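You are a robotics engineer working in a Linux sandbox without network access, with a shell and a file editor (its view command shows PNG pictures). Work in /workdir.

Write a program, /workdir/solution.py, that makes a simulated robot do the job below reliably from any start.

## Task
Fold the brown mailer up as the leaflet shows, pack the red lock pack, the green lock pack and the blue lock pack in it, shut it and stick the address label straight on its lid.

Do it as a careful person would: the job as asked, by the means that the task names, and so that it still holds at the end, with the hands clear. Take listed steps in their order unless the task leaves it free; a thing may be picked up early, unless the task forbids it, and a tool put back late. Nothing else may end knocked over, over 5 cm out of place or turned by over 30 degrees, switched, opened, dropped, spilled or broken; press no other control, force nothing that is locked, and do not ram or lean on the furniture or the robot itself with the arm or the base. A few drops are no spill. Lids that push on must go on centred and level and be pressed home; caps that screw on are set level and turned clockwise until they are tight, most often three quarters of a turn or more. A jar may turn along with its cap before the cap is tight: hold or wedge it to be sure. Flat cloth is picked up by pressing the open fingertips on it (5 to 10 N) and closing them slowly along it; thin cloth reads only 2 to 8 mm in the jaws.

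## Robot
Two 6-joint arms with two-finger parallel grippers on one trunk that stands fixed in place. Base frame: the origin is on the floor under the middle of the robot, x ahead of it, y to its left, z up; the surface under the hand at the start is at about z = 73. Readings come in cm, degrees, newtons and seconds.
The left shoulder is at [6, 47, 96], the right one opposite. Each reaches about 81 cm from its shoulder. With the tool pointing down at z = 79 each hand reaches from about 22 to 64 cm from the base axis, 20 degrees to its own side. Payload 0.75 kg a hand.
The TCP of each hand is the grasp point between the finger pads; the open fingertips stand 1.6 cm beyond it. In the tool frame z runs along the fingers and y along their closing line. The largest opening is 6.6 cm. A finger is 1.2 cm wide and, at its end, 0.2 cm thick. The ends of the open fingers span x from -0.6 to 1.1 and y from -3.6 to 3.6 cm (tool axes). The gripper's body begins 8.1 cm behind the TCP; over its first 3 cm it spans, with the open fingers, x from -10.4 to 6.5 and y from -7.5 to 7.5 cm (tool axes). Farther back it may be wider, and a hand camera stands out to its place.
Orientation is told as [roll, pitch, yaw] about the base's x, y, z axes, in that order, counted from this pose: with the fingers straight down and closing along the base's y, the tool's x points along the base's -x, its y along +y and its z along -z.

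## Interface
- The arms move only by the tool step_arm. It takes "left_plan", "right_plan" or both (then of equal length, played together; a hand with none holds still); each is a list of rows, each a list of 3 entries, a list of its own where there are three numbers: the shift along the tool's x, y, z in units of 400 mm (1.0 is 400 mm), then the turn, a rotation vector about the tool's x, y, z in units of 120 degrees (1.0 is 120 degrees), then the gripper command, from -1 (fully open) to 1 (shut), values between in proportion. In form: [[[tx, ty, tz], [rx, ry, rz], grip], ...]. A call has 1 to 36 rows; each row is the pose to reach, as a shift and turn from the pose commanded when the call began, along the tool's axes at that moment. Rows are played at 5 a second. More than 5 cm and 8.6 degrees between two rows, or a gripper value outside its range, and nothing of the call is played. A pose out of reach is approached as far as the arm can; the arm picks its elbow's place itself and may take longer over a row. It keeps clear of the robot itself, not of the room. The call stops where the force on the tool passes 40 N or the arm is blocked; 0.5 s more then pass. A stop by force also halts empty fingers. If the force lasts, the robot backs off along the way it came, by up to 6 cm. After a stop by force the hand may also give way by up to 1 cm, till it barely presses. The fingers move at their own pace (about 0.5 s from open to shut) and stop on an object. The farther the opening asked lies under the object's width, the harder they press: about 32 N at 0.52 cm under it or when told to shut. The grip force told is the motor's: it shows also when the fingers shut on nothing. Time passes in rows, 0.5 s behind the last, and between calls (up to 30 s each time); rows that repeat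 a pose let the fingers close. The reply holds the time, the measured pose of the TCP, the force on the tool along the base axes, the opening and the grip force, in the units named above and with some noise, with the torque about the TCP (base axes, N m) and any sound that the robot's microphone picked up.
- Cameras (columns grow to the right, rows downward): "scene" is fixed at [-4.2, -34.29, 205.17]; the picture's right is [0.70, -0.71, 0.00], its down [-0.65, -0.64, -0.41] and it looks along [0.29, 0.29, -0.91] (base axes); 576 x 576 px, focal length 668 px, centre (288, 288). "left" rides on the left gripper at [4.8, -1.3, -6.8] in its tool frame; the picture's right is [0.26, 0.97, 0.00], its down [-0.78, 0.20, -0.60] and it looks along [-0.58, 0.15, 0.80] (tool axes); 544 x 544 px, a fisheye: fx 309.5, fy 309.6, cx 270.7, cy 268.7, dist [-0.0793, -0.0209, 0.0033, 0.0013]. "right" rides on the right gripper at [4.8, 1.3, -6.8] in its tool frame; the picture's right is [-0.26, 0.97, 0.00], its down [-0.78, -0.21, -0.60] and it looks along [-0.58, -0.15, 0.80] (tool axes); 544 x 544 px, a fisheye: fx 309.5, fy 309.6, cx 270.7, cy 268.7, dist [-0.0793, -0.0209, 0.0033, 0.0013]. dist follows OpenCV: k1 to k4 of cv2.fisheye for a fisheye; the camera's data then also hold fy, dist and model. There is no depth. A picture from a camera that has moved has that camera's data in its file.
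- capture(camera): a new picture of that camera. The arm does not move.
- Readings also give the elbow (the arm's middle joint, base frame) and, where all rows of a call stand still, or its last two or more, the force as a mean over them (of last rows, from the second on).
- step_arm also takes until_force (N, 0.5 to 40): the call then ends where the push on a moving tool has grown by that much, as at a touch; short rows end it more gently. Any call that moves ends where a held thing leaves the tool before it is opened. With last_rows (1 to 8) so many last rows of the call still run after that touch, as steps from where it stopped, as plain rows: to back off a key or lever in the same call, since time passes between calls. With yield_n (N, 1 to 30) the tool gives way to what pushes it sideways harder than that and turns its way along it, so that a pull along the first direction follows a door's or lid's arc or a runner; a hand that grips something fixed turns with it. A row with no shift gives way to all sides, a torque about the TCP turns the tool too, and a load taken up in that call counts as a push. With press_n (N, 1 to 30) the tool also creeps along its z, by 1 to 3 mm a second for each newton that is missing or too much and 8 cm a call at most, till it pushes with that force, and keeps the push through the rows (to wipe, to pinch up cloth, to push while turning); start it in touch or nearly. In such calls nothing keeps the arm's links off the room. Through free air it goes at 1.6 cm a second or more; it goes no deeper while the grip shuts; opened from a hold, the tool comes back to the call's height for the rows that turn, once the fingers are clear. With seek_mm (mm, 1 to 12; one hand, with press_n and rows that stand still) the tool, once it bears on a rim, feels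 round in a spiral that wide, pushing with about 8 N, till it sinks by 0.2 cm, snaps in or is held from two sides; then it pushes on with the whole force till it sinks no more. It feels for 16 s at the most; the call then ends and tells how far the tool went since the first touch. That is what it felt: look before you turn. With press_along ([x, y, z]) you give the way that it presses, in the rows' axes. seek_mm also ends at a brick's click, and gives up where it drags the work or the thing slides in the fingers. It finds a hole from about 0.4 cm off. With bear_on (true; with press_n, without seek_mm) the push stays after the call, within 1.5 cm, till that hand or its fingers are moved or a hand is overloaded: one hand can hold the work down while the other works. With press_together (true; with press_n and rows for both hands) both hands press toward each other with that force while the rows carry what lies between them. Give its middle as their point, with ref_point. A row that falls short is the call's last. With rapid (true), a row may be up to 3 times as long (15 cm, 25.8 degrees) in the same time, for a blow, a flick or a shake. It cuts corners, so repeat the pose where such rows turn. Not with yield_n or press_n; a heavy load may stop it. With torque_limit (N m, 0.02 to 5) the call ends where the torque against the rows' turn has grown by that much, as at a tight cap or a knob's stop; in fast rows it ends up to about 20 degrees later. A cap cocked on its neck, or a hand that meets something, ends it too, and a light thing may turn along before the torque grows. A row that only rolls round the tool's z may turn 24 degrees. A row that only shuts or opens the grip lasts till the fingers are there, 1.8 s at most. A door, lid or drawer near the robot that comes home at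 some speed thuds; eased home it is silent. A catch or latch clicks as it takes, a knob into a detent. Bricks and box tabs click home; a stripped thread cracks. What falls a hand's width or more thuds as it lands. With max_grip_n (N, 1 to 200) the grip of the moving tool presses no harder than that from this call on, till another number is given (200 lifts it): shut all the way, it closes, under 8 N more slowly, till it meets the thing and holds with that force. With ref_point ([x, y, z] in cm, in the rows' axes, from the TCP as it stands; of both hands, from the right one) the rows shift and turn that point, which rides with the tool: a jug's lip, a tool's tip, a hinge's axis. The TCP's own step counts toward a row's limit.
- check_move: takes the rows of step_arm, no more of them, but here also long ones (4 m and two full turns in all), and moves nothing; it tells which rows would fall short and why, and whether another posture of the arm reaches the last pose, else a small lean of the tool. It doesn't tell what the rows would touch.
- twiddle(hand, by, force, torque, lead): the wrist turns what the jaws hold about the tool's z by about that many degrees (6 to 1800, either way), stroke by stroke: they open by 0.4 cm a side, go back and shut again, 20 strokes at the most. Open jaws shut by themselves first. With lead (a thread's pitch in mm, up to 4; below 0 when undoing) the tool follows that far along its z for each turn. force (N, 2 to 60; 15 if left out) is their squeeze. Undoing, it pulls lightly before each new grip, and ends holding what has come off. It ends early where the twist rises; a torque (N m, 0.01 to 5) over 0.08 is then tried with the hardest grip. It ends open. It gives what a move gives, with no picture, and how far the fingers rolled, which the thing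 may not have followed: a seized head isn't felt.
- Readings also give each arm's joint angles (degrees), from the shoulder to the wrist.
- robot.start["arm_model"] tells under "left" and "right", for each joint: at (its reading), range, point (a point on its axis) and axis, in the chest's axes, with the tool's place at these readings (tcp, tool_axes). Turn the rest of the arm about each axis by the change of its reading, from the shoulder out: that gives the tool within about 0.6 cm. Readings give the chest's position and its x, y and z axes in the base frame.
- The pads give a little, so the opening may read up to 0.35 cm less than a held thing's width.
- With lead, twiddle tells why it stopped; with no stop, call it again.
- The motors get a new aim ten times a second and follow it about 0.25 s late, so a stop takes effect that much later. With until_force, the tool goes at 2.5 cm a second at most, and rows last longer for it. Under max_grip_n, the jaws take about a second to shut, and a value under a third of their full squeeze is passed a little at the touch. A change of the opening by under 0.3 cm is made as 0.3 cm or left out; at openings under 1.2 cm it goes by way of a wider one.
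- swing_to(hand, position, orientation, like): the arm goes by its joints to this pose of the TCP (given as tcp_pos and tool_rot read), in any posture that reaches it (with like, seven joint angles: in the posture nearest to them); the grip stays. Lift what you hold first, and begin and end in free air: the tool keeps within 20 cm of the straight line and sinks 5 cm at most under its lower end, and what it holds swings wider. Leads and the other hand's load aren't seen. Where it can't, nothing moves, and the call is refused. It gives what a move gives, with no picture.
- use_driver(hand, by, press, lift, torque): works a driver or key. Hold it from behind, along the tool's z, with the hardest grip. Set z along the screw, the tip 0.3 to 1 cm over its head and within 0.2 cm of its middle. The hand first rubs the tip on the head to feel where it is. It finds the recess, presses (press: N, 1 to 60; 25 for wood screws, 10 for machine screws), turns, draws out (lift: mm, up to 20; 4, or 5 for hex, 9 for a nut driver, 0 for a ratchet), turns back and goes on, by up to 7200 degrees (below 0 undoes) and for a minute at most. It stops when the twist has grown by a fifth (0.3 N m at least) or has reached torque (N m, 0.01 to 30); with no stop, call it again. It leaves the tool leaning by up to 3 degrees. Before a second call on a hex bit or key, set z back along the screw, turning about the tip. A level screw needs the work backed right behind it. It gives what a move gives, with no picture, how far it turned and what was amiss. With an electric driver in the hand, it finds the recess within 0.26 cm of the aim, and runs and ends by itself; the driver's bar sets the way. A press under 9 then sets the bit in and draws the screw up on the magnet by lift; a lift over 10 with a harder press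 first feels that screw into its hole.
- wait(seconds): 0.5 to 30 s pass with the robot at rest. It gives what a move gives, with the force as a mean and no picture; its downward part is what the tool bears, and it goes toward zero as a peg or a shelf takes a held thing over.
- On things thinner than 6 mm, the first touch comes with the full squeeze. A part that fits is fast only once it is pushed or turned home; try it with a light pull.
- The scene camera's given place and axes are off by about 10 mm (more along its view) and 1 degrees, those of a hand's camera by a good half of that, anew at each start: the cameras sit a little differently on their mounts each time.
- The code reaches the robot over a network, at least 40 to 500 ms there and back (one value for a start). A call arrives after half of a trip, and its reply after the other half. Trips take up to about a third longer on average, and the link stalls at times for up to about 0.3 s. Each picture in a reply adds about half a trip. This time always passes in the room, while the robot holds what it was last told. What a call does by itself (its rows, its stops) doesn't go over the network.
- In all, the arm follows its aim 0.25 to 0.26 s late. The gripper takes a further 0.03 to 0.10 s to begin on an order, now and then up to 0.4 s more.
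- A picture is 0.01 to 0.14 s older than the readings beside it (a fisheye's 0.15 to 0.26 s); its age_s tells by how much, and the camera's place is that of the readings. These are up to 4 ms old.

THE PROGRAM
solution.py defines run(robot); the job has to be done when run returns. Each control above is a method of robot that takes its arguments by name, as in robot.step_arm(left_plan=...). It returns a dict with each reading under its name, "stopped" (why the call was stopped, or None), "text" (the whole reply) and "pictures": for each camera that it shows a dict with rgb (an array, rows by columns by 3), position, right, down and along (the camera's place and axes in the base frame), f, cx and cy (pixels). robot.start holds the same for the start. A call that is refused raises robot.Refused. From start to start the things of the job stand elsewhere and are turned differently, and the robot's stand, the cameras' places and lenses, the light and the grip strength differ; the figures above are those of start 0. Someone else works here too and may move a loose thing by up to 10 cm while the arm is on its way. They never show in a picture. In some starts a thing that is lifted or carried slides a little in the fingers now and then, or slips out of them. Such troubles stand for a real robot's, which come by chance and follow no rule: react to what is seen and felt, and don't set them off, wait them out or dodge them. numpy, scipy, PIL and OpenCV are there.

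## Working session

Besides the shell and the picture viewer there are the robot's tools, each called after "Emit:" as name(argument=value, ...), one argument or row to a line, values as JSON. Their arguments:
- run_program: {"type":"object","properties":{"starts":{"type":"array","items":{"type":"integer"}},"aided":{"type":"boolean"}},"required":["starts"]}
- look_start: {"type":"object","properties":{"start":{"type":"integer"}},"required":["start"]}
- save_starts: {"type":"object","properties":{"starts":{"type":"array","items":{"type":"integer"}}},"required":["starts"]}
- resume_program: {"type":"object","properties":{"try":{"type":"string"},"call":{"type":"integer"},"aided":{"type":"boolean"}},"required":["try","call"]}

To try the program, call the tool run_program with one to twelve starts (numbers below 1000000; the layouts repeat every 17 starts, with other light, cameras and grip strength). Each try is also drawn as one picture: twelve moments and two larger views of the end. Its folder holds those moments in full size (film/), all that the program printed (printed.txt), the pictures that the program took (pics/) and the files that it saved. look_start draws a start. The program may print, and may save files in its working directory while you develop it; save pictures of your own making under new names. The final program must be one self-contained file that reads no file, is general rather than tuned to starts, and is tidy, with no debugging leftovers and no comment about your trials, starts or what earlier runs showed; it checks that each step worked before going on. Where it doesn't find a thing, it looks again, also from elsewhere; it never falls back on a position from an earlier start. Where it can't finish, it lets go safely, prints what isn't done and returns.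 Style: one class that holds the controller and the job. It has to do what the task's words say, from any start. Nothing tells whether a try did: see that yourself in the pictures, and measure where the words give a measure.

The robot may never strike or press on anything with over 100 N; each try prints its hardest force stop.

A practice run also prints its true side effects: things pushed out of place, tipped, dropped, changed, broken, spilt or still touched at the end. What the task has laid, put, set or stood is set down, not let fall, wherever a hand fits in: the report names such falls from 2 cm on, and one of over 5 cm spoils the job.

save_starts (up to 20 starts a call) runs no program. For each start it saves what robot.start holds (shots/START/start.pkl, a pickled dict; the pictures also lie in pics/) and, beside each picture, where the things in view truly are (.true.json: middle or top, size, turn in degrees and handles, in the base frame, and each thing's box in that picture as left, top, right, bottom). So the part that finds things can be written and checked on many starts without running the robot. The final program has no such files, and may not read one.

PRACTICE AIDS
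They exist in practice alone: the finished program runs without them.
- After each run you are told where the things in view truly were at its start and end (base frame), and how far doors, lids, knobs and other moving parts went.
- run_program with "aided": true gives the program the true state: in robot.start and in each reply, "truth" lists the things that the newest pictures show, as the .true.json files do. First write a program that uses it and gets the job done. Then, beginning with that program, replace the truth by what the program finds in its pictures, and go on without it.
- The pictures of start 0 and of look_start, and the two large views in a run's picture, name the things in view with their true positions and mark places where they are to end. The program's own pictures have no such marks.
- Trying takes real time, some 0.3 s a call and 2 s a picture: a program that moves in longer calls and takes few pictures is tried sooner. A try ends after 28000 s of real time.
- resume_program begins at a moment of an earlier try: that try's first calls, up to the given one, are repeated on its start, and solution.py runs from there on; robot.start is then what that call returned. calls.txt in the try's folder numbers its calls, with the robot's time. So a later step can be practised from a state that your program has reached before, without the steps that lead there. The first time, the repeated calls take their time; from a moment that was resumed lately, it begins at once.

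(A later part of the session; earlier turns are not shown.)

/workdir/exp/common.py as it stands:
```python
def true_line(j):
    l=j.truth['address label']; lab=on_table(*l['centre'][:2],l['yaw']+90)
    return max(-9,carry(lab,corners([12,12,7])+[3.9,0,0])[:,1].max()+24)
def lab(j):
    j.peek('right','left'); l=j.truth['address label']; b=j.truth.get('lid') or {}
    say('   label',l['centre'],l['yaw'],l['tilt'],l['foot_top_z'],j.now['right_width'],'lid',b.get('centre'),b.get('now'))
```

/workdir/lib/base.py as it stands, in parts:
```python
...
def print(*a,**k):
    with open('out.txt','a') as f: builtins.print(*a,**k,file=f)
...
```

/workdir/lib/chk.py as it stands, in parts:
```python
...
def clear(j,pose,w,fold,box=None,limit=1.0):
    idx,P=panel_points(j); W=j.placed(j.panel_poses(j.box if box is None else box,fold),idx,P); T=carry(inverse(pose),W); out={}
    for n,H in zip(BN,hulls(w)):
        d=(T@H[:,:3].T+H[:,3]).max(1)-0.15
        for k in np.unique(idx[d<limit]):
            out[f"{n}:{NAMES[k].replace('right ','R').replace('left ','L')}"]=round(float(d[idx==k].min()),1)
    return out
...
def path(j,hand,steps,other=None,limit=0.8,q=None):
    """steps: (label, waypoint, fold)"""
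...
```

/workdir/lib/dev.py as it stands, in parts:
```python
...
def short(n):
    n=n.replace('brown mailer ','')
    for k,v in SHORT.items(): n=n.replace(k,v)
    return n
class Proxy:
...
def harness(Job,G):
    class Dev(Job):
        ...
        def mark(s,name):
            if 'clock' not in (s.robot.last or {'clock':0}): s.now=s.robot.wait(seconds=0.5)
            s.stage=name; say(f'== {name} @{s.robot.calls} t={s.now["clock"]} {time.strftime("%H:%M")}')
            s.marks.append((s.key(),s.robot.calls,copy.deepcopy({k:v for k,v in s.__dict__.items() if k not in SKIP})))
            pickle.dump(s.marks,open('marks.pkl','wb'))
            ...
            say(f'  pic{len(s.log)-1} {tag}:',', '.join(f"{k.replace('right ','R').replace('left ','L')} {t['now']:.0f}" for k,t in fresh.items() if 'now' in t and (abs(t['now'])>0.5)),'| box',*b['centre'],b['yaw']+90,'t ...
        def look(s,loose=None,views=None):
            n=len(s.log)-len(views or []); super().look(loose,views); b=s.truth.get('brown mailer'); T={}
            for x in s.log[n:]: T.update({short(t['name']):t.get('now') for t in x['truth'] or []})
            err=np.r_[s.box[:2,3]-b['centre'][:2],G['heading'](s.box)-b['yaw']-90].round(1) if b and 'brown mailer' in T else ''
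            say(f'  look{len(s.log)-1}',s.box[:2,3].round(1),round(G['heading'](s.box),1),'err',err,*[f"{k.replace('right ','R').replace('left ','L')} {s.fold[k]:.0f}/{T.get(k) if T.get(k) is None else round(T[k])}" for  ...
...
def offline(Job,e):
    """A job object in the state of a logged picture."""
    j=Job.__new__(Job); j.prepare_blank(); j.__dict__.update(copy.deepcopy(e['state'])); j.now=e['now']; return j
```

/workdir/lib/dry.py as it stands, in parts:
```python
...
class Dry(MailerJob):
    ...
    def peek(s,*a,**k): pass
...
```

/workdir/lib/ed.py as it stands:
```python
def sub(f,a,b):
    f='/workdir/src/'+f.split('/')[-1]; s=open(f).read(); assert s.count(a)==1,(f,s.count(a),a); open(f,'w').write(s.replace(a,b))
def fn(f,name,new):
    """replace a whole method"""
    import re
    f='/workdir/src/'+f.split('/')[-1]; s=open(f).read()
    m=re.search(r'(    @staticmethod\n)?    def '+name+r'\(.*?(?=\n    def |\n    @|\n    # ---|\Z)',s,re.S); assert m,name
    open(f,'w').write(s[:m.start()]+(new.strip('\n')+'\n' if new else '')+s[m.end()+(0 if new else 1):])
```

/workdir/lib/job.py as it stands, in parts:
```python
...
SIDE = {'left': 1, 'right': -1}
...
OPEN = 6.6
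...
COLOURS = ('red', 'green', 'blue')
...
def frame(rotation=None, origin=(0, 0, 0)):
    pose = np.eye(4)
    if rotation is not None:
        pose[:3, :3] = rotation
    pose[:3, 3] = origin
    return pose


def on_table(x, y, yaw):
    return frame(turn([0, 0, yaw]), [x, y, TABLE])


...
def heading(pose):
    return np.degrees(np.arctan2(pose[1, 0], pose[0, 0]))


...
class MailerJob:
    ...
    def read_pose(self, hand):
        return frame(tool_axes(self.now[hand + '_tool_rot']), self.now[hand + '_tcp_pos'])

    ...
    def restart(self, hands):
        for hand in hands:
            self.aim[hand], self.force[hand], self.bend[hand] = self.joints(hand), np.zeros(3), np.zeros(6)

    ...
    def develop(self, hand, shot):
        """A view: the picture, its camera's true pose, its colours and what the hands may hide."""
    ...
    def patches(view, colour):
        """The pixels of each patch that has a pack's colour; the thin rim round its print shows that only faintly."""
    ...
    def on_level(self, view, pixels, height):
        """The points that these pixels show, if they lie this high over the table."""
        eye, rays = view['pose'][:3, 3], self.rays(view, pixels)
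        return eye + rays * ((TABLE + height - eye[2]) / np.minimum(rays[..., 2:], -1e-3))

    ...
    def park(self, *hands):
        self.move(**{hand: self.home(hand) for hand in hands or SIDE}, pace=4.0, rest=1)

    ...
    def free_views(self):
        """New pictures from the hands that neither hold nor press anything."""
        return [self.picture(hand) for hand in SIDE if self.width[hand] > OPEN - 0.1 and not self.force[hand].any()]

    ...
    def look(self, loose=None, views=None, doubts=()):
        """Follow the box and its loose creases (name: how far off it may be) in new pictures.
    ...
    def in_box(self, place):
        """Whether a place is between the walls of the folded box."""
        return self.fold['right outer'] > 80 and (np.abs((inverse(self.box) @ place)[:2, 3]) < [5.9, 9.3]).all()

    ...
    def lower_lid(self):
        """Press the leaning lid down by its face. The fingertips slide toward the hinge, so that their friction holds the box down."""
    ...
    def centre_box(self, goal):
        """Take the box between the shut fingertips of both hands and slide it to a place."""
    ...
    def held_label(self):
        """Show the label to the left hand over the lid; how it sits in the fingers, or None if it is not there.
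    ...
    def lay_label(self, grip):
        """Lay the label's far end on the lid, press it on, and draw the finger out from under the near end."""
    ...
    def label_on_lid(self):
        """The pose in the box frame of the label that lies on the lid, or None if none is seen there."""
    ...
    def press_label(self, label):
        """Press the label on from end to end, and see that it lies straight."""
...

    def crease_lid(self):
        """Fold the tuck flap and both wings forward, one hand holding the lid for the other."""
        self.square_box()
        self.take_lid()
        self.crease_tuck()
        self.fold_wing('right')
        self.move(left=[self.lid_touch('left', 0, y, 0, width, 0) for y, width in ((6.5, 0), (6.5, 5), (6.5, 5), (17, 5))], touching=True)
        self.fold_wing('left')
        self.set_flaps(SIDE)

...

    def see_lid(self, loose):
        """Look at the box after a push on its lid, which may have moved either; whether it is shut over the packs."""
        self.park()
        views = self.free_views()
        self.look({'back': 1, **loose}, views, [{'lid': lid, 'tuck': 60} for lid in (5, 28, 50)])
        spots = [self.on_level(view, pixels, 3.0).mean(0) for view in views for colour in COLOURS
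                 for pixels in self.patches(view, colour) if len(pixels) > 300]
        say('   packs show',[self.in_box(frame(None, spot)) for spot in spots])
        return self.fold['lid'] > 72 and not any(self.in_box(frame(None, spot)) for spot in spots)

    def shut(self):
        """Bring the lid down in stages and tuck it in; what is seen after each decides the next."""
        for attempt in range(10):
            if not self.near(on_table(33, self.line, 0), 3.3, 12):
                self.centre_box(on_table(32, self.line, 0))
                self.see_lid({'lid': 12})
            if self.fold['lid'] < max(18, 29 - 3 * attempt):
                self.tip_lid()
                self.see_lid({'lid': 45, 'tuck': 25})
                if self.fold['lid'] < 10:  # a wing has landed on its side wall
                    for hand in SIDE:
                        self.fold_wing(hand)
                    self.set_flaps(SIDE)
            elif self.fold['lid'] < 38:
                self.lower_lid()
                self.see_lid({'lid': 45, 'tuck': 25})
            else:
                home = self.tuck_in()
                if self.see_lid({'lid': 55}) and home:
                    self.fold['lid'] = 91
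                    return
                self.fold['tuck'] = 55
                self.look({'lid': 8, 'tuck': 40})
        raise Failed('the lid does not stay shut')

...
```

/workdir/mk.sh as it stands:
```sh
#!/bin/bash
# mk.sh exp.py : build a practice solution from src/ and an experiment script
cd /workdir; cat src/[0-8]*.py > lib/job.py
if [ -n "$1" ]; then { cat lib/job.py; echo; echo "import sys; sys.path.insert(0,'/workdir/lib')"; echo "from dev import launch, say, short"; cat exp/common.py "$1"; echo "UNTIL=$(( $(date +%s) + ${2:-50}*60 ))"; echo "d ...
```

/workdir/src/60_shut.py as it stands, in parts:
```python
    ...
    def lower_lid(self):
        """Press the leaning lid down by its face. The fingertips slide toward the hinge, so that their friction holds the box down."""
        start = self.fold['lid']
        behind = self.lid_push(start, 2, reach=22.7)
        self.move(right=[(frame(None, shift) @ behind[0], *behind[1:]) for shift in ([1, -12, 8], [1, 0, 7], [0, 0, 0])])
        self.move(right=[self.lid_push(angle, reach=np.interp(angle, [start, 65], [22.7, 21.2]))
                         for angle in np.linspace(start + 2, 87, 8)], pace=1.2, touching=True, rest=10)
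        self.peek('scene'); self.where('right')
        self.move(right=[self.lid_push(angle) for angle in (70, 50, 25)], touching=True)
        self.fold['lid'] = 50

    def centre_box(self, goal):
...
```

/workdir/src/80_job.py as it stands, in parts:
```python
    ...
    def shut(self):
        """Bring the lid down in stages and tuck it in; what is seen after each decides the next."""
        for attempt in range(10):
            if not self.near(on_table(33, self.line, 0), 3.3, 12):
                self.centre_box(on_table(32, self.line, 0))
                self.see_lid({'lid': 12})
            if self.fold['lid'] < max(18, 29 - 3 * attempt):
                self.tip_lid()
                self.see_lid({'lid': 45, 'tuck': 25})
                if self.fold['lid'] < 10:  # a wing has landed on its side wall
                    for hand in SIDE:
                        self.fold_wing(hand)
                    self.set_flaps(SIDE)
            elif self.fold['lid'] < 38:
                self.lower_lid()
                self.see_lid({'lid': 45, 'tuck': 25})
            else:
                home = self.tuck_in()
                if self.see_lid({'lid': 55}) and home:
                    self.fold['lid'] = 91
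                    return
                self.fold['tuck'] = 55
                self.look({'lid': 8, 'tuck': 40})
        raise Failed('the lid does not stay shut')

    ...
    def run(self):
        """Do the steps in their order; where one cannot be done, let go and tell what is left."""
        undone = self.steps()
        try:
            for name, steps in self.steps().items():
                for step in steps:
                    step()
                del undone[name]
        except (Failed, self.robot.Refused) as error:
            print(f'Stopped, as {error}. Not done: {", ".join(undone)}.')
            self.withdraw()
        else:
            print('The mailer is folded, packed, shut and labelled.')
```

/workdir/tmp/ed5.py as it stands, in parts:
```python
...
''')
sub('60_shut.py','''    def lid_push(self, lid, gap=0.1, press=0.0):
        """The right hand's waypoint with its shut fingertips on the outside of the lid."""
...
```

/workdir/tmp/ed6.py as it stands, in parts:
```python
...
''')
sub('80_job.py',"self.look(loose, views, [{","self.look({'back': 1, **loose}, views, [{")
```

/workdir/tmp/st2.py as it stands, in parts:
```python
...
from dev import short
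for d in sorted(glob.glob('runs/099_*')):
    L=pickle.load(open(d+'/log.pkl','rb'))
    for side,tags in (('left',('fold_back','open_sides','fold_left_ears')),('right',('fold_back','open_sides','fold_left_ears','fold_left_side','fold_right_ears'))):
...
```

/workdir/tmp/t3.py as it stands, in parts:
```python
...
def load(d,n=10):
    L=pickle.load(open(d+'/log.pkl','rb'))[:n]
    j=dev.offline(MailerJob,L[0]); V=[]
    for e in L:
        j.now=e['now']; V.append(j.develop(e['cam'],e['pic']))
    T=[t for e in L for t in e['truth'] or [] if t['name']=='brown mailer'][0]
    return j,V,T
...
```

```bash
cd /workdir && cat > tmp/ed7.py <<'EOF'
import sys; sys.path.insert(0,'/workdir/lib')
from ed import *
fn('80_job.py','see_lid','''
    def see_lid(self, loose):
        """Look at the box after a push on its lid, which may have moved either. While a pack shows, the lid is not shut."""
        self.park()
        views = self.free_views()
        self.look({'back': 1, **loose}, views, [{'lid': lid, 'tuck': 60} for lid in (5, 28, 50)])
        spots = [self.on_level(view, pixels, 3.0).mean(0) for view in views for colour in COLOURS
                 for pixels in self.patches(view, colour) if len(pixels) > 300]
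        say('   packs show',[self.in_box(frame(None, spot)) for spot in spots])
        if self.fold['lid'] > 72 and any(self.in_box(frame(None, spot)) for spot in spots):
            self.fold.update(lid=28, tuck=60)
            self.look({'back': 1, 'lid': 30, 'tuck': 25}, views)
''')
sub('80_job.py',"""                if self.see_lid({'lid': 55}) and home:""","""                self.see_lid({'lid': 55})
                if home and self.fold['lid'] > 72:""")
EOF
python3 tmp/ed7.py && ./mk.sh && cat > tmp/r7.py <<'EOF'
import sys,glob,pickle,builtins,numpy as np; sys.path.insert(0,'/workdir/lib')
out=[]
builtins.say=lambda *a: out.append(' '.join(str(x) for x in a).replace('np.','').replace('   ',''))
import job as J, dev
for d in sorted(glob.glob('runs/099_*')+glob.glob('runs/100_*')+glob.glob('runs/098_start49')):
    try: L=pickle.load(open(d+'/log.pkl','rb'))
    except Exception: continue
    idx=[i for i in range(len(L)-1) if L[i]['tag']=='crease_lid' and L[i]['cam']=='left' and L[i+1]['cam']=='right' and L[i+1]['tag']=='crease_lid']
    for i in idx[:3] if '098' not in d else idx:
        j=dev.offline(J.MailerJob,L[i]); V=[j.develop(e['cam'],e['pic']) for e in L[i:i+2]]
        pre=j.fold['lid']; j.park=lambda *a:None; j.free_views=lambda:V; out.clear()
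        T={dev.short(t['name']):t.get('now') for e in L[i:i+2] for t in e['truth'] or []}
        try: j.see_lid({'lid':55} if pre>85 else {'lid':45,'tuck':25})
        except J.Failed as e: out.append(str(e))
        print(d[5:],i,'pre',round(pre),'->',round(j.fold['lid']),'true',T.get('lid'),'|',' ; '.join(out))
EOF
time python3 tmp/r7.py | cut -c1-250
```

```text
098_start49 112 pre 50 -> 12 true 11.3 | fit False 0.9 [36.66 -2.54] 12 ; packs show [True_, True_, True_]
098_start49 121 pre 91 -> 12 true 11.9 | fit False 0.26 [31.2  -4.54] 95 ; fit True 0.92 [27.45 -8.1 ] 12 ; fit True 0.92 [27.45 -8.09] 12 ; fit True 0.92 [27.45 -8.09] 12 ; fit True 0.92 [27.46 -8.09] 12 ; packs show [True_]
098_start49 123 pre 11 -> 12 true 11.9 | fit False 0.93 [27.52 -8.21] 12 ; packs show [True_]
098_start49 132 pre 91 -> 87 true 82.9 | fit False 0.75 [27.77 -8.49] 83 ; fit True 0.75 [27.77 -8.49] 83 ; fit True 0.91 [27.82 -8.53] 87 ; fit True 0.91 [27.83 -8.55] 87 ; fit True 0.91 [27.83 -8.55] 87 ; packs show []
098_start49 134 pre 83 -> 84 true 82.9 | fit False 0.91 [27.76 -8.52] 84 ; packs show []
098_start49 143 pre 91 -> 55 true 53.4 | fit False 0.83 [28.2 -8.7] 55 ; fit True 0.83 [28.2 -8.7] 55 ; fit True 0.9 [28.21 -8.7 ] 55 ; fit True 0.9 [28.21 -8.7 ] 55 ; fit True 0.9 [28.21 -8.7 ] 55 ; packs show []
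098_start49 145 pre 55 -> 54 true 53.4 | fit False 0.9 [28.2  -8.69] 54 ; packs show []
098_start49 154 pre 91 -> 54 true 54.7 | fit False 0.2 [32.29 -6.06] 66 ; fit True 0.8 [35.97 -4.23] 55 ; fit True 0.93 [35.9 -4.2] 54 ; fit True 0.93 [35.9  -4.19] 54 ; fit True 0.93 [35.9 -4.2] 54 ; packs show [True_]
098_start49 156 pre 54 -> 54 true 54.7 | fit False 0.93 [35.92 -4.21] 54 ; packs show [True_]
098_start49 159 pre 54 -> 54 true 54.7 | fit False 0.93 [35.92 -4.2 ] 54 ; packs show [True_]
098_start49 162 pre 54 -> 54 true 54.7 | fit False 0.94 [35.9  -4.38] 54 ; packs show []
099_start40 100 pre 22 -> 31 true 31.0 | fit False 0.94 [32.47  1.93] 31 ; packs show []
099_start40 103 pre 50 -> 50 true 49.1 | fit False 0.97 [32.11  1.78] 50 ; packs show []
099_start40 112 pre 91 -> 82 true 91.3 | fit False 0.98 [31.37  1.25] 82 ; packs show []
099_start41 104 pre 22 -> 29 true 28.7 | fit False 0.88 [32.98  1.2 ] 29 ; packs show []
099_start41 107 pre 50 -> 51 true 49.9 | fit False 0.98 [32.72  1.15] 51 ; packs show []
099_start41 116 pre 91 -> 84 true 91.3 | fit False 0.94 [32.30.96] 84 ; packs show []
099_start45 105 pre 22 -> 27 true 26.6 | fit False 0.96 [32.91  1.94] 27 ; packs show [True_]
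099_start45 108 pre 50 -> 51 true 50.3 | fit False 0.97 [32.73  2.13] 51 ; packs show []
099_start45 117 pre 91 -> 85 true 91.3 | fit False 0.96 [32.26  1.94] 85 ; packs show []
099_start47 105 pre 22 -> 28 true 28.2 | fit False 0.88 [33.21.42] 28 ; packs show []
099_start47 108 pre 50 -> 50 true 49.2 | fit False 0.99 [32.94  1.4 ] 50 ; packs show []
099_start47 117 pre 91 -> 85 true 91.3 | fit False 0.94 [32.43  1.35] 85 ; packs show []
099_start49 101 pre 22 -> 30 true 29.5 | fit False 0.93 [32.17 -0.66] 30 ; packs show []
099_start49 104 pre 50 -> 50 true 49.4 | fit False 0.99 [31.99 -0.74] 50 ; packs show []
099_start49 113 pre 91 -> 84 true 91.3 | fit False 0.94 [31.32 -0.83] 84 ; packs show []
099_start55 103 pre 22 -> 28 true 27.7 | fit False 0.87 [31.01  1.26] 28 ; packs show []
099_start55 106 pre 50 -> 50 true 48.7 | fit False 0.95 [30.86  1.24] 50 ; packs show []
099_start55 115 pre 91 -> 83 true 91.4 | fit False 0.97 [30.09  0.73] 83 ; packs show []
099_start59 100 pre 22 -> 5 true 3.5 | fit False 0.93 [32.49  1.42] 5 ; packs show [True_, True_]
099_start59 103 pre 22 -> 5 true 3.5 | fit False 0.89 [32.11.47] 5 ; packs show [True_, True_]
099_start59 106 pre 22 -> 5 true 3.5 | fit False 0.93 [32.04  1.46] 5 ; packs show [True_, True_]
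099_start63 103 pre 22 -> 33 true 32.7 | fit False 0.97 [31.68  1.4 ] 33 ; packs show []
099_start63 106 pre 50 -> 50 true 49.4 | fit False 0.97 [31.33  1.39] 50 ; packs show []
099_start63 115 pre 91 -> 83 true 91.4 | fit False 0.96 [30.77  1.06] 83 ; packs show []
099_start65 102 pre 22 -> 31 true 31.0 | fit False 0.95 [32.41.94] 31 ; packs show []
099_start65 105 pre 50 -> 50 true 49.4 | fit False 0.99 [32.17  1.93] 50 ; packs show []
099_start65 114 pre 91 -> 83 true 91.4 | fit False 0.94 [31.42  1.55] 83 ; packs show []
100_start68 106 pre 22 -> 28 true 28.0 | fit False 0.88 [32.68  1.73] 28 ; packs show [True_]
100_start68 109 pre 50 -> 50 true 49.2 | fit False 0.98 [32.47  1.67] 50 ; packs show []
100_start68 118 pre 91 -> 84 true 91.4 | fit False 0.95 [31.75  1.04] 84 ; packs show []
100_start69 108 pre 22 -> 5 true 3.8 | fit False 0.92 [32.05  1.92] 5 ; packs show [True_, True_]
100_start69 111 pre 22 -> 5 true 3.7 | fit False 0.92 [32.02  1.96] 5 ; packs show [True_, True_]
100_start69 114 pre 22 -> 5 true 3.7 | fit False 0.92 [32.03  1.95] 5 ; packs show [True_, True_]
100_start70 107 pre 22 -> 6 true 3.9 | fit False 0.89 [31.88  1.48] 6 ; packs show [True_, True_]
100_start70 110 pre 22 -> 6 true 3.9 | fit False 0.9 [31.85  1.48] 6 ; packs show [True_, True_]
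100_start70 113 pre 22 -> 6 true 3.9 | fit False 0.93 [31.82  1.4 ] 6 ; packs show [True_, True_]
100_start73 102 pre 22 -> 30 true 29.2 | fit False 0.92 [33.27  1.9 ] 30 ; packs show []
100_start73 105 pre 50 -> 50 true 49.6 | fit False 0.96 [32.91  1.88] 50 ; packs show []
100_start73 114 pre 91 -> 84 true 91.4 | fit False 0.93 [32.39  1.57] 84 ; packs show []
100_start75 108 pre 22 -> 26 true 26.3 | fit False 0.89 [33.08  1.45] 26 ; packs show []
100_start75 111 pre 50 -> 50 true 49.6 | fit False 0.97 [32.9  1.3] 50 ; packs show []
100_start75 120 pre 91 -> 83 true 91.4 | fit False 0.93 [32.38  1.05] 83 ; packs show []
100_start77 124 pre 22 -> 4 true 2.9 | fit False 0.94 [32.37  3.03] 4 ; packs show [True_, True_, True_]
100_start77 127 pre 22 -> 5 true 2.9 | fit False 0.95 [32.35  3.07] 5 ; packs show [True_, True_, True_]
100_start77 130 pre 22 -> 5 true 2.9 | fit False 0.94 [32.34  3.04] 5 ; packs show [True_, True_, True_]
100_start84 115 pre 22 -> 26 true 25.4 | fit False 0.83 [32.73  3.06] 26 ; fit True 0.83 [32.73  3.06] 26 ; fit True 0.85 [32.74  3.06] 26 ; fit True 0.85 [32.74  3.06] 26 ; fit True 0.85 [32.74  3.06] 26 ; packs show [True_]
100_start84 118 pre 50 -> 50 true 48.7 | fit False 0.93 [32.52  2.99] 50 ; packs show []
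100_start84 127 pre 91 -> 82 true 91.4 | fit False 0.96 [31.85  2.62] 82 ; packs show []
real	0m36.408s
user	0m34.981s
sys	0m1.651s
```

```bash
cd /workdir && sed -i "s/if self.fold\['lid'\] < 10:  # a wing/if self.fold['lid'] < 15:  # a wing/" src/80_job.py && grep -n "a wing has" src/80_job.py && cat > exp/e49.py <<'EOF'
import pickle
def restore(j,f):
    j.__dict__.update(pickle.load(open('/workdir/tmp/'+f,'rb'))); j.packs={}
    j.width={h:(OPEN if j.now[h+'_width']>3 else 0.0) for h in SIDE}
    j.sag={h:0.2*np.eye(6)[1] for h in SIDE}
    for k in range(4):
        s=(-1)**k
        j.now=j.robot.step_arm(left_plan=[[[0,s*0.02*i,-s*0.02*i],[0,0,0],-1] for i in range(1,6)],until_force=0.5)
        if j.now['stopped']: break
    say('reset',j.now['stopped'])
    j.sent={h:j.read_pose(h) for h in SIDE}; j.restart(SIDE)
def script(j):
    c=j.now['clock']; mode=open('/workdir/tmp/mode').read().strip()
    if c<1020:
        restore(j,'st_105.pkl'); lab(j)
        for _ in range(3):
            grip=j.held_label(); say('grip',grip[:3,3],heading(grip))
            j.lay_label(grip); label=j.label_on_lid()
            if label is not None: j.press_label(label); break
    else:
        restore(j,'st_100_470.pkl' if c<1060 else 'st_100_476.pkl'); j.line=-1.0
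        j.park(); j.see_lid({'lid':12})
        if mode=='face' and c<1060: j.lower_lid(); j.see_lid({'lid':45,'tuck':25})
        j.shut(); j.mark('shut')
    j.peek('scene','left','right')
EOF
echo face > tmp/mode; ./mk.sh exp/e49.py 120
```

```text
210:                if self.fold['lid'] < 15:  # a wing has landed on its side wall
```

Emit:
resume_program(
  try="101_start100",
  call=416,
  aided=true,
)

```text
start 100: the program ran to its end; ended at 1063 s after 5 calls; force stops 0; side effects: none; picture: runs/103_start100/film.png
truly, at the start (base frame, cm): brown mailer middle [31.3, -6.9, 73.1], turned -68.0 degrees; red lock pack middle [26.6, 17.4, 74.2], turned 4.0 degrees; brown mailer inside top [31.7, -6.7, 73.3], turned -68.0 degrees; green lock pack middle [45.6, 18.6, 74.0], turned 179.0 degrees; blue lock pack middle [56.3, 17.9, 74.0], turned 160.0 degrees; address label middle [40.1, -35.3, 80.5], turned -99.0 degrees; brown mailer left lid wing middle [44.1, 9.6, 73.1], turned to 0.0 degrees (shut 90.0, open 0.0); brown mailer left back ear middle [35.3, 7.2, 73.1], turned to 0.0 degrees (shut 90.0, open 0.0); brown mailer right outer wall middle [35.9, -18.5, 73.1], turned to 0.0 degrees (shut 90.0, open 0.0); brown mailer left inner wall middle [24.1, 11.1, 73.1], turned to 0.0 degrees (shut 90.0, open 0.0); brown mailer left wall top middle [25.4, 8.0, 73.1], turned to -0.0 degrees (shut 90.0, open 0.0); brown mailer right wall top middle [37.2, -21.7, 73.1], turned to 0.0 degrees (shut 90.0, open 0.0); brown mailer front wall middle [22.9, -10.2, 73.2], turned to -0.0 degrees (shut 90.0, open 0.0); brown mailer right front ear middle [27.3, -21.0, 73.2], turned to -0.0 degrees (shut 90.0, open 0.0); brown mailer back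 wall middle [39.7, -3.5, 73.1], turned to 0.0 degrees (shut 90.0, open 0.0); brown mailer right back ear middle [43.9, -14.4, 73.1], turned to 0.0 degrees (shut 90.0, open 0.0)
truly, at the end (base frame, cm): brown mailer middle [33.3, -0.6, 73.1], turned -87.0 degrees; red lock pack middle [34.1, -3.7, 74.3], turned -87.0 degrees; brown mailer inside top [33.7, -0.6, 73.3], turned -87.0 degrees; green lock pack middle [33.6, 2.3, 74.3], turned 93.0 degrees; blue lock pack middle [33.7, -0.6, 76.3], turned 93.0 degrees; address label middle [40.1, -35.3, 80.5], turned -99.0 degrees; brown mailer left lid wing middle [34.2, 7.5, 83.9], turned to 94.5 degrees (shut 90.0, open 0.0); brown mailer right lid wing middle [35.1, -8.2, 83.9], turned to 103.2 degrees (shut 90.0, open 0.0); brown mailer left wall top middle [32.7, 8.4, 79.5], turned to 80.8 degrees (shut 90.0, open 0.0); brown mailer right wall top middle [33.8, -9.6, 79.5], turned to 79.9 degrees (shut 90.0, open 0.0); brown mailer tuck flap middle [31.8, -0.7, 90.2], turned to 63.4 degrees (shut 90.0, open 0.0); brown mailer left outer wall middle [32.7, 8.7, 76.3], turned to 89.6 degrees (shut 90.0, open 0.0); brown mailer lid middle [36.8, -0.4, 84.7], turned to 21.7 degrees (shut 90.0, open 0.0); brown mailer left inner wall middle [32.8, 8.0, 76.5], turned to 98.4 degrees (shut 90.0, open 0.0); brown mailer right outer wall middle [33.8, -10.0, 76.3], turned to 89.6 degrees (shut 90.0, open 0.0); brown mailer right inner wall middle [33.8, -9.3, 76.5], turned to 99.4 degrees (shut 90.0, open 0.0)
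truly, parts that move: brown mailer left lid wing turns from 90 (shut) to 0 (open) degrees: 0 at the start, 0 to 172 on the way, 94.5 at the end; brown mailer left back ear turns from 90 (shut) to 0 (open) degrees: 0 at the start, -78.8 to 150.7 on the way, 89.5 at the end; brown mailer right outer wall turns from 90 (shut) to 0 (open) degrees: 0 at the start, -0.4 to 90.4 on the way, 89.6 at the end; brown mailer left inner wall turns from 90 (shut) to 0 (open) degrees: 0 at the start, -0.1 to 110.7 on the way, 98.4 at the end; brown mailer left wall top turns from 90 (shut) to 0 (open) degrees: -0 at the start, -1.2 to 93.5 on the way, 80.8 at the end; brown mailer right wall top turns from 90 (shut) to 0 (open) degrees: 0 at the start, -0.7 to 97.8 on the way, 79.9 at the end; brown mailer front wall turns from 90 (shut) to 0 (open) degrees: -0 at the start, -0 to 154.9 on the way, 89.6 at the end; brown mailer right front ear turns from 90 (shut) to 0 (open) degrees: -0 at the start, -58.5 to 149.2 on the way, 89.5 at the end
```

```bash
cd /workdir; d=$(ls -dt runs/* | head -1); echo $d; cat $d/out.txt | cut -c1-220
```

```text
runs/103_start100
resumed 5.0 100_start73 crease_lid
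   !422 [1059.8] stopped in row 1 (left hand): the force on the tool changed by as much as was asked; the commanded pose now lies on the row's line, as far along as the tool got
reset stopped in row 1 (left hand): the force on the tool changed by as much as was asked; the commanded pose now lies on the row's line, as far along as the tool got
Traceback (most recent call last):
  File "/workdir/lib/dev.py", line 94, in launch
    try: script(j)
         ~~~~~~^^^
  File "solution.py", line 2131, in script
    j.park(); j.see_lid({'lid':12})
              ~~~~~~~~~^^^^^^^^^^^^
  File "solution.py", line 2020, in see_lid
    self.look({'back': 1, **loose}, views, [{'lid': lid, 'tuck': 60} for lid in (5, 28, 50)])
    ~~~~~~~~~^^^^^^^^^^^^^^^^^^^^^^^^^^^^^^^^^^^^^^^^^^^^^^^^^^^^^^^^^^^^^^^^^^^^^^^^^^^^^^^^
TypeError: harness.<locals>.Dev.look() takes from 1 to 3 positional arguments but 4 were given

end @426 t=1062.3
```

```bash
cd /workdir && sed -i 's/def look(s,loose=None,views=None):/def look(s,loose=None,views=None,doubts=()):/; s/super().look(loose,views);/super().look(loose,views,doubts);/' lib/dev.py && python3 - <<'EOF'
s=open('/workdir/exp/e49.py').read()
s=s.replace("""        j.shut(); j.mark('shut')""","""        if mode=='face':
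            j.centre_box(on_table(25.5,-3,8)); j.see_lid({'lid':12})
        j.shut(); j.mark('shut')""")
open('/workdir/exp/e49.py','w').write(s)
EOF
./mk.sh exp/e49.py 12
```

```text
(no output)
```

Emit:
resume_program(
  try="101_start100",
  call=416,
  aided=true,
)

```text
start 100: the program ran to its end; ended at 1234 s after 92 calls; force stops 0; side effects: none; picture: runs/104_start100/film.png
truly, at the start (base frame, cm): brown mailer middle [31.3, -6.9, 73.1], turned -68.0 degrees; red lock pack middle [26.6, 17.4, 74.2], turned 4.0 degrees; brown mailer inside top [31.7, -6.7, 73.3], turned -68.0 degrees; green lock pack middle [45.6, 18.6, 74.0], turned 179.0 degrees; blue lock pack middle [56.3, 17.9, 74.0], turned 160.0 degrees; address label middle [40.1, -35.3, 80.5], turned -99.0 degrees; brown mailer left lid wing middle [44.1, 9.6, 73.1], turned to 0.0 degrees (shut 90.0, open 0.0); brown mailer left back ear middle [35.3, 7.2, 73.1], turned to 0.0 degrees (shut 90.0, open 0.0); brown mailer right outer wall middle [35.9, -18.5, 73.1], turned to 0.0 degrees (shut 90.0, open 0.0); brown mailer left inner wall middle [24.1, 11.1, 73.1], turned to 0.0 degrees (shut 90.0, open 0.0); brown mailer left wall top middle [25.4, 8.0, 73.1], turned to -0.0 degrees (shut 90.0, open 0.0); brown mailer right wall top middle [37.2, -21.7, 73.1], turned to 0.0 degrees (shut 90.0, open 0.0); brown mailer front wall middle [22.9, -10.2, 73.2], turned to -0.0 degrees (shut 90.0, open 0.0); brown mailer right front ear middle [27.3, -21.0, 73.2], turned to -0.0 degrees (shut 90.0, open 0.0); brown mailer back wall middle [39.7, -3.5, 73.1], turned to 0.0 degrees (shut 90.0, open 0.0); brown mailer right back ear middle [43.9, -14.4, 73.1], turned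 to 0.0 degrees (shut 90.0, open 0.0)
truly, at the end (base frame, cm): address label middle [40.1, -35.3, 80.5], turned -99.0 degrees; brown mailer right wall top middle [33.0, -10.6, 79.5], turned to 80.1 degrees (shut 90.0, open 0.0); brown mailer left wall top middle [30.6, 7.3, 79.5], turned to 80.6 degrees (shut 90.0, open 0.0); brown mailer right outer wall middle [33.0, -10.9, 76.3], turned to 89.6 degrees (shut 90.0, open 0.0); brown mailer right inner wall middle [32.9, -10.2, 76.5], turned to 99.2 degrees (shut 90.0, open 0.0); brown mailer right lid wing middle [32.9, -9.3, 76.9], turned to 102.8 degrees (shut 90.0, open 0.0); brown mailer left outer wall middle [30.5, 7.6, 76.3], turned to 89.6 degrees (shut 90.0, open 0.0); brown mailer left lid wing middle [30.8, 6.3, 76.9], turned to 94.5 degrees (shut 90.0, open 0.0); brown mailer left inner wall middle [30.6, 6.9, 76.5], turned to 98.7 degrees (shut 90.0, open 0.0); brown mailer lid middle [31.8, -1.7, 79.2], turned to 91.4 degrees (shut 90.0, open 0.0); brown mailer back wall middle [37.6, -0.9, 76.3], turned to 90.9 degrees (shut 90.0, open 0.0); brown mailer front wall middle [25.9, -2.5, 76.3], turned to 89.5 degrees (shut 90.0, open 0.0); label feeder middle [43.9, -35.9, 76.7], turned -99.0 degrees; mailer leaflet middle [70.7, -13.3, 86.9], turned -91.0 degrees; green buckle middle [36.1, -55.6, 74.0], turned 2.0 degrees; yellow bell end middle [30.3, -55.6, 74.4], turned -89.0 degrees
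truly, parts that move: brown mailer left lid wing turns from 90 (shut) to 0 (open) degrees: 0 at the start, 0 to 94.5 on the way, 94.5 at the end; brown mailer left back ear turns from 90 (shut) to 0 (open) degrees: 0 at the start, 0 to 0 on the way, 0 at the end; brown mailer right outer wall turns from 90 (shut) to 0 (open) degrees: 0 at the start, 0 to 89.7 on the way, 89.6 at the end; brown mailer left inner wall turns from 90 (shut) to 0 (open) degrees: 0 at the start, 0 to 98.7 on the way, 98.7 at the end; brown mailer left wall top turns from 90 (shut) to 0 (open) degrees: -0 at the start, -0 to 80.8 on the way, 80.6 at the end; brown mailer right wall top turns from 90 (shut) to 0 (open) degrees: 0 at the start, 0 to 80.1 on the way, 80.1 at the end; brown mailer front wall turns from 90 (shut) to 0 (open) degrees: -0 at the start, -0 to 91.2 on the way, 89.5 at the end; brown mailer right front ear turns from 90 (shut) to 0 (open) degrees: -0 at the start, -0 to 89.5 on the way, 89.5 at the end
```

```bash
cd /workdir; d=$(ls -dt runs/* | head -1); echo $d; cat $d/out.txt | cut -c1-220
```

```text
runs/104_start100
resumed 5.0 100_start73 crease_lid
   !422 [1059.8] stopped in row 1 (left hand): the force on the tool changed by as much as was asked; the commanded pose now lies on the row's line, as far along as the tool got
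reset stopped in row 1 (left hand): the force on the tool changed by as much as was asked; the commanded pose now lies on the row's line, as far along as the tool got
   fit False 0.88 [33.37 -0.81] 23
  look1 [33.4 -0.8] 3.4 err [ 0.1 -0.2  0.4] back 89/None lid 23/22
   packs show [np.True_]
  pic2 : lid 27, back 91, Rwing 103, Lwing 94, Rtop 80, Rinner 99, Ltop 81, Router 90, tuck 62, Linner 98 | box 24.4 -0.8 73.1 -3.0 tilt 0
   r tip [-2.61  0.33  7.12] miss [ 0.38 -0.3  -0.17] F [1. 0. 4.] w 0.0
   fit False 0.17 [29.03 -1.19] 90
   fit True 0.97 [24.5 -0.9] 27
   fit True 0.97 [24.5 -0.9] 27
   fit True 0.97 [24.5 -0.9] 27
   fit True 0.97 [24.5 -0.9] 27
  look4 [24.5 -0.9] -3.3 err [ 0.3 -0.1 -0.3] back 89/None lid 27/23 tuck 63/62
   packs show []
  pic5 : Louter 90, Linner 98, Router 90, Ltop 81, Rinner 99, Rtop 80, Lwing 94, Rwing 103, back 91, lid 22 | box 25.2 -2.8 73.1 5.0 tilt 0
   r tip [ 5.74 10.97  3.04] miss [-0.21 -0.09 -0.16] F [-3. -1.  4.] w 0.0
   l tip [2.46 8.08 3.08] miss [ 0.28  0.09 -0.1 ] F [ 1. -1.  3.] w 0.0
   fit False 0.97 [25.33 -2.89] 24
  look7 [25.3 -2.9] 5.2 err [ 0.1 -0.1  0.2] back 90/None lid 24/22
   packs show [np.True_]
  pic8 : Router 90, Louter 90, Rinner 99, Linner 99, Rtop 80, Ltop 81, Lwing 94, Rwing 103, back 91, lid 22 | box 31.6 -1.1 73.1 1.0 tilt 0
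   r tip [8.75 8.74 2.83] miss [-0.16 -0.19 -0.37] F [-1.  0.  3.] w 0.0
   l tip [10.53 10.68  2.91] miss [-0.15  0.1  -0.28] F [-2.  1.  4.] w 0.0
   fit False 0.86 [31.69 -1.24] 22
  look10 [31.7 -1.2] 0.5 err [ 0.1 -0.1 -0.5] back 89/None lid 22/22
   packs show [np.True_, np.True_]
  pic11 : tuck 81, front 90, lid 52, Rwing 103, Rfront ear 90, Rtop 80, Lwing 94, Rinner 99, Ltop 81, Router 90, Linner 99 | box 33.4 -1.0 73.1 0.0 tilt 0
   r tip [-6.43  0.02  8.94] miss [ 0.02 -0.01 -0.  ] F [2. 2. 5.] w 0.0
   fit False 0.88 [33.55 -1.14] 27
  look13 [33.6 -1.1] -0.2 err [ 0.1 -0.1 -0.2] back 90/None lid 27/26 tuck 63/63
   packs show [np.True_]
  pic14 : lid 85, tuck 55, front 90, Rwing 103, Rtop 80, Rinner 99, Lwing 94, Rfront ear 90, back 91, Ltop 81 | box 33.5 -1.0 73.1 0.0 tilt 0
   r tip [-2.98 -0.03  7.28] miss [0.04 0.03 0.05] F [-0. -0.  7.] w 0.0
   fit False 0.98 [33.53 -1.22] 51
  look16 [33.5 -1.2] -0.1 err [ 0.1 -0.1 -0.1] back 90/91 lid 51/50 tuck 41/54
   packs show []
   l tip [2.3  0.31 9.71] miss [ 0.1   0.33 -0.27] F [-10.   9.   6.] w 6.3
   l tip [6.44 0.37 4.7 ] miss [ 0.1   0.33 -0.27] F [-10.   9.   6.] w 6.3
   r tip [-6.37 -0.15  7.2 ] miss [0.   0.15 0.05] F [-7. -8.  4.] w 0.0
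  pic17 : tuck 75, front 90, lid 82, Lwing 94, Ltop 81, Rwing 103, Louter 90, Rtop 80, Rinner 99, Router 90 | box 33.7 -1.2 73.1 1.0 tilt 0
   r tip [-5.22 -0.11 10.2 ] miss [0.02 0.1  0.3 ] F [-2.  2. -2.] w 0.0
  pic18 : tuck 64, lid 71, front 90, Lwing 94, Ltop 81, Rwing 103, Louter 90, Rtop 80, Rinner 99, Router 90 | box 33.7 -1.1 73.1 1.0 tilt 0
  54.40358177728072 r tip [-4.99 -0.46  9.34] miss [-0.85  0.45  0.2 ] F [-1. 10. -1.] w 0.0
   l tip [2.66 0.41 9.65] miss [ 0.69  0.44 -0.1 ] F [ 19. -11.  -7.] w 6.35
  pic19 : tuck 64, lid 76, front 90, Lwing 94, Ltop 81, Rwing 103, Louter 90, Rtop 80, Rinner 99, Router 90 | box 34.1 -1.2 73.2 2.0 tilt 0
  60 r tip [-4.85 -0.16  8.12] miss [-0.49  0.17 -0.04] F [-4.  3.  6.] w 0.0
   l tip [2.69 0.58 9.32] miss [ 1.03  0.62 -0.07] F [18. -9. -6.] w 6.34
  pic20 : tuck 64, lid 82, front 90, Lwing 94, Ltop 81, Rwing 103, Louter 90, Rtop 80, Rinner 99, Router 90 | box 34.5 -1.1 73.1 4.0 tilt 0
  68 r tip [-4.99 -0.49  7.19] miss [-0.47  0.48  0.42] F [-5.  2. 10.] w 0.0
   l tip [2.39 0.69 8.63] miss [ 1.06  0.72 -0.07] F [16. -8. -5.] w 6.1
  pic21 : tuck 50, lid 86, front 91, Lwing 94, Ltop 81, Rwing 103, Louter 90, Rtop 80, Rinner 99, Router 90 | box 34.5 -1.1 73.1 4.0 tilt 0
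   ?476 {'r platform': 0.2}
  pic22 : tuck 50, lid 82, front 91, Lwing 94, Ltop 81, Rwing 103, Louter 90, Rtop 80, Rinner 99, Router 90 | box 32.9 -1.6 73.1 3.0 tilt 0
   r tip [-3.04  0.15  6.92] miss [ 0.21 -0.16  0.15] F [ 2.  3. 18.] w 0.0
  pic23 : lid 87, front 91, tuck 38, Rwing 103, Rtop 80, Rinner 99, Lwing 94, Ltop 81, Router 90, Linner 99, Louter 90 | box 32.7 -1.3 73.1 3.0 tilt 0
   fit False 0.86 [32.71 -1.38] 55
  look25 [32.7 -1.4] 2.7 err [ 0.1 -0.1 -0.3] back 90/91 lid 55/54
   packs show []
   fit False 0.95 [32.7  -1.38] 55
  look27 [32.7 -1.4] 2.6 err [ 0.1 -0.1 -0.4] lid 55/54 tuck 52/50
   l tip [ 2.08 -0.13  9.8 ] miss [ 0.19 -0.13  0.06] F [-6.  5.  5.] w 6.37
   l tip [ 6.59 -0.15  5.02] miss [ 0.19 -0.13  0.06] F [-6.  5.  5.] w 6.37
   r tip [-6.29  0.08  6.35] miss [ 0.24 -0.07 -0.04] F [-1.  2.  4.] w 0.0
  pic28 : tuck 102, lid 57, front 91, back 90, Lwing 94, Rwing 103, Ltop 81, Linner 99, Rtop 80, Rinner 99, Louter 90, Router 90 | box 33.1 -1.2 73.1 6.0 tilt 0
   r tip [-5.34  0.01  9.23] miss [ 0.14 -0.01  0.04] F [-2.  0. -6.] w 0.0
  pic29 : tuck 101, back 90, lid 61, front 91, Lwing 94, Rwing 103, Ltop 81, Rtop 80, Louter 90, Rinner 99, Router 90 | box 33.0 -1.2 73.1 6.0 tilt 0
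  57.66419353936912 r tip [-4.56 -0.12  8.55] miss [-0.24  0.1   0.04] F [ 1. 11. -2.] w 0.0
   l tip [2.26 0.42 9.36] miss [ 0.53  0.47 -0.15] F [16. -8. -7.] w 6.38
  pic30 : tuck 114, lid 62, back 90, front 91, Lwing 94, Rwing 103, Ltop 81, Linner 99, Rtop 80, Louter 90, Rinner 99 | box 33.1 -1.1 73.2 7.0 tilt 0
  60 r tip [-4.66 -0.13  7.91] miss [-0.25  0.12 -0.18] F [-4.  0.  5.] w 0.0
   l tip [2.24 0.42 9.26] miss [ 0.64  0.47 -0.09] F [14. -8. -6.] w 6.38
  pic31 : tuck 112, lid 66, back 90, front 91, Lwing 94, Rwing 103, Ltop 81, Linner 99, Rtop 80, Louter 90, Rinner 99, Router 90 | box 33.2 -1.1 73.2 7.0 tilt 0
  68 r tip [-4.8  -0.02  6.51] miss [-0.22  0.02 -0.18] F [-4.  2.  5.] w 0.0
   l tip [2.14 0.56 8.6 ] miss [ 0.82  0.63 -0.08] F [13. -7. -4.] w 6.1
  pic32 : tuck 108, lid 72, front 91, back 90, Lwing 94, Rwing 103, Ltop 81, Rtop 80, Louter 90, Rinner 99, Router 90 | box 33.4 -1.1 73.2 8.0 tilt 0
   ?500 {'r platform': 0.4}
  pic33 : tuck 100, lid 78, back 91, front 90, Lwing 94, Ltop 81, Rwing 103, Louter 90, Rtop 80, Rinner 99, Router 90 | box 32.1 -1.6 73.2 7.0 tilt 0
   r tip [-3.13  0.18  6.36] miss [ 0.18 -0.16 -0.34] F [ 4.  6. 14.] w 0.0
  pic34 : lid 91, tuck 88, front 90, Rwing 103, Rtop 80, back 91, Lwing 94, Rinner 99, Ltop 81, Linner 99, Router 90, Louter 90 | box 31.8 -1.6 73.1 8.0 tilt 0
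   fit False 0.91 [31.95 -1.81] 84
  look36 [32.  -1.8] 7.3 err [ 0.2 -0.1 -0.7] back 90/91 lid 84/91
   packs show []
== shut @510 t=1232.5 17:46
  pic39 : Rtop 80, Ltop 81, Router 90, Rinner 99, Rwing 103, Louter 90, Lwing 94, Linner 99, lid 91, back 91, front 90 | box 31.8 -1.7 73.1 8.0 tilt 0
end @513 t=1232.5
```

```bash
cd /workdir && cat > tmp/ed8.py <<'EOF'
import sys; sys.path.insert(0,'/workdir/lib')
from ed import *
sub('60_shut.py','''"""Press the leaning lid down by its face. The fingertips slide toward the hinge, so that their friction holds the box down."""''','''"""Press the leaning lid down by its face; on a steeper one this would push the box along."""''')
sub('60_shut.py',"        self.fold['lid'] = 50\n","        self.fold.update(lid=50, tuck=min(57, self.fold['tuck']))\n")
sub('80_job.py',"""                self.lower_lid()
                self.see_lid({'lid': 45, 'tuck': 25})""","""                self.lower_lid()
                self.see_lid({'lid': 45, 'tuck': 4})""")
sub('80_job.py',"except (Failed, self.robot.Refused)","except (Failed, ValueError, self.robot.Refused)")
EOF
python3 tmp/ed8.py && ./mk.sh && python3 final.py && python3 -m pyflakes solution.py; cp solution.py tmp/sol_105.py; rm -rf tmp/src_105; cp -r src tmp/src_105; diff tmp/sol_101.py solution.py | grep -c '^[<>]'; sed -n '/def see_lid/,/def steps/p' solution.py
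```

```text
222
    def see_lid(self, loose):
        """Look at the box after a push on its lid, which may have moved either. While a pack shows, the lid is not shut."""
        self.park()
        views = self.free_views()
        self.look({'back': 1, **loose}, views, [{'lid': lid, 'tuck': 60} for lid in (5, 28, 50)])
        spots = [self.on_level(view, pixels, 3.0).mean(0) for view in views for colour in COLOURS
                 for pixels in self.patches(view, colour) if len(pixels) > 300]
        if self.fold['lid'] > 72 and any(self.in_box(frame(None, spot)) for spot in spots):
            self.fold.update(lid=28, tuck=60)
            self.look({'back': 1, 'lid': 30, 'tuck': 25}, views)

    def shut(self):
        """Bring the lid down in stages and tuck it in; what is seen after each decides the next."""
        for attempt in range(10):
            if not self.near(on_table(33, self.line, 0), 3.3, 12):
                self.centre_box(on_table(32, self.line, 0))
                self.see_lid({'lid': 12})
            if self.fold['lid'] < max(18, 29 - 3 * attempt):
                self.tip_lid()
                self.see_lid({'lid': 45, 'tuck': 25})
                if self.fold['lid'] < 15:  # a wing has landed on its side wall
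                    for hand in SIDE:
                        self.fold_wing(hand)
                    self.set_flaps(SIDE)
            elif self.fold['lid'] < 38:
                self.lower_lid()
                self.see_lid({'lid': 45, 'tuck': 4})
            else:
                home = self.tuck_in()
                self.see_lid({'lid': 55})
                if home and self.fold['lid'] > 72:
                    self.fold['lid'] = 91
                    return
                self.fold['tuck'] = 55
                self.look({'lid': 8, 'tuck': 40})
        raise Failed('the lid does not stay shut')

    def stick_label(self):
        """Take the label from its feeder to the lid; one that stays on the finger is laid again."""
        self.slide_shut_box(on_table(39.5, self.line, 0))
        self.park()
        self.look()
        self.peel_label()
        for _ in range(4):
            grip = self.held_label()
            if grip is None:
                self.find_label()
                self.peel_label()
                continue
            self.lay_label(grip)
            label = self.label_on_lid()
            if label is not None:
                self.press_label(label)
                return
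        raise Failed('the label could not be laid on the lid')

    def steps(self):
python3.13: No module named pyflakes
```

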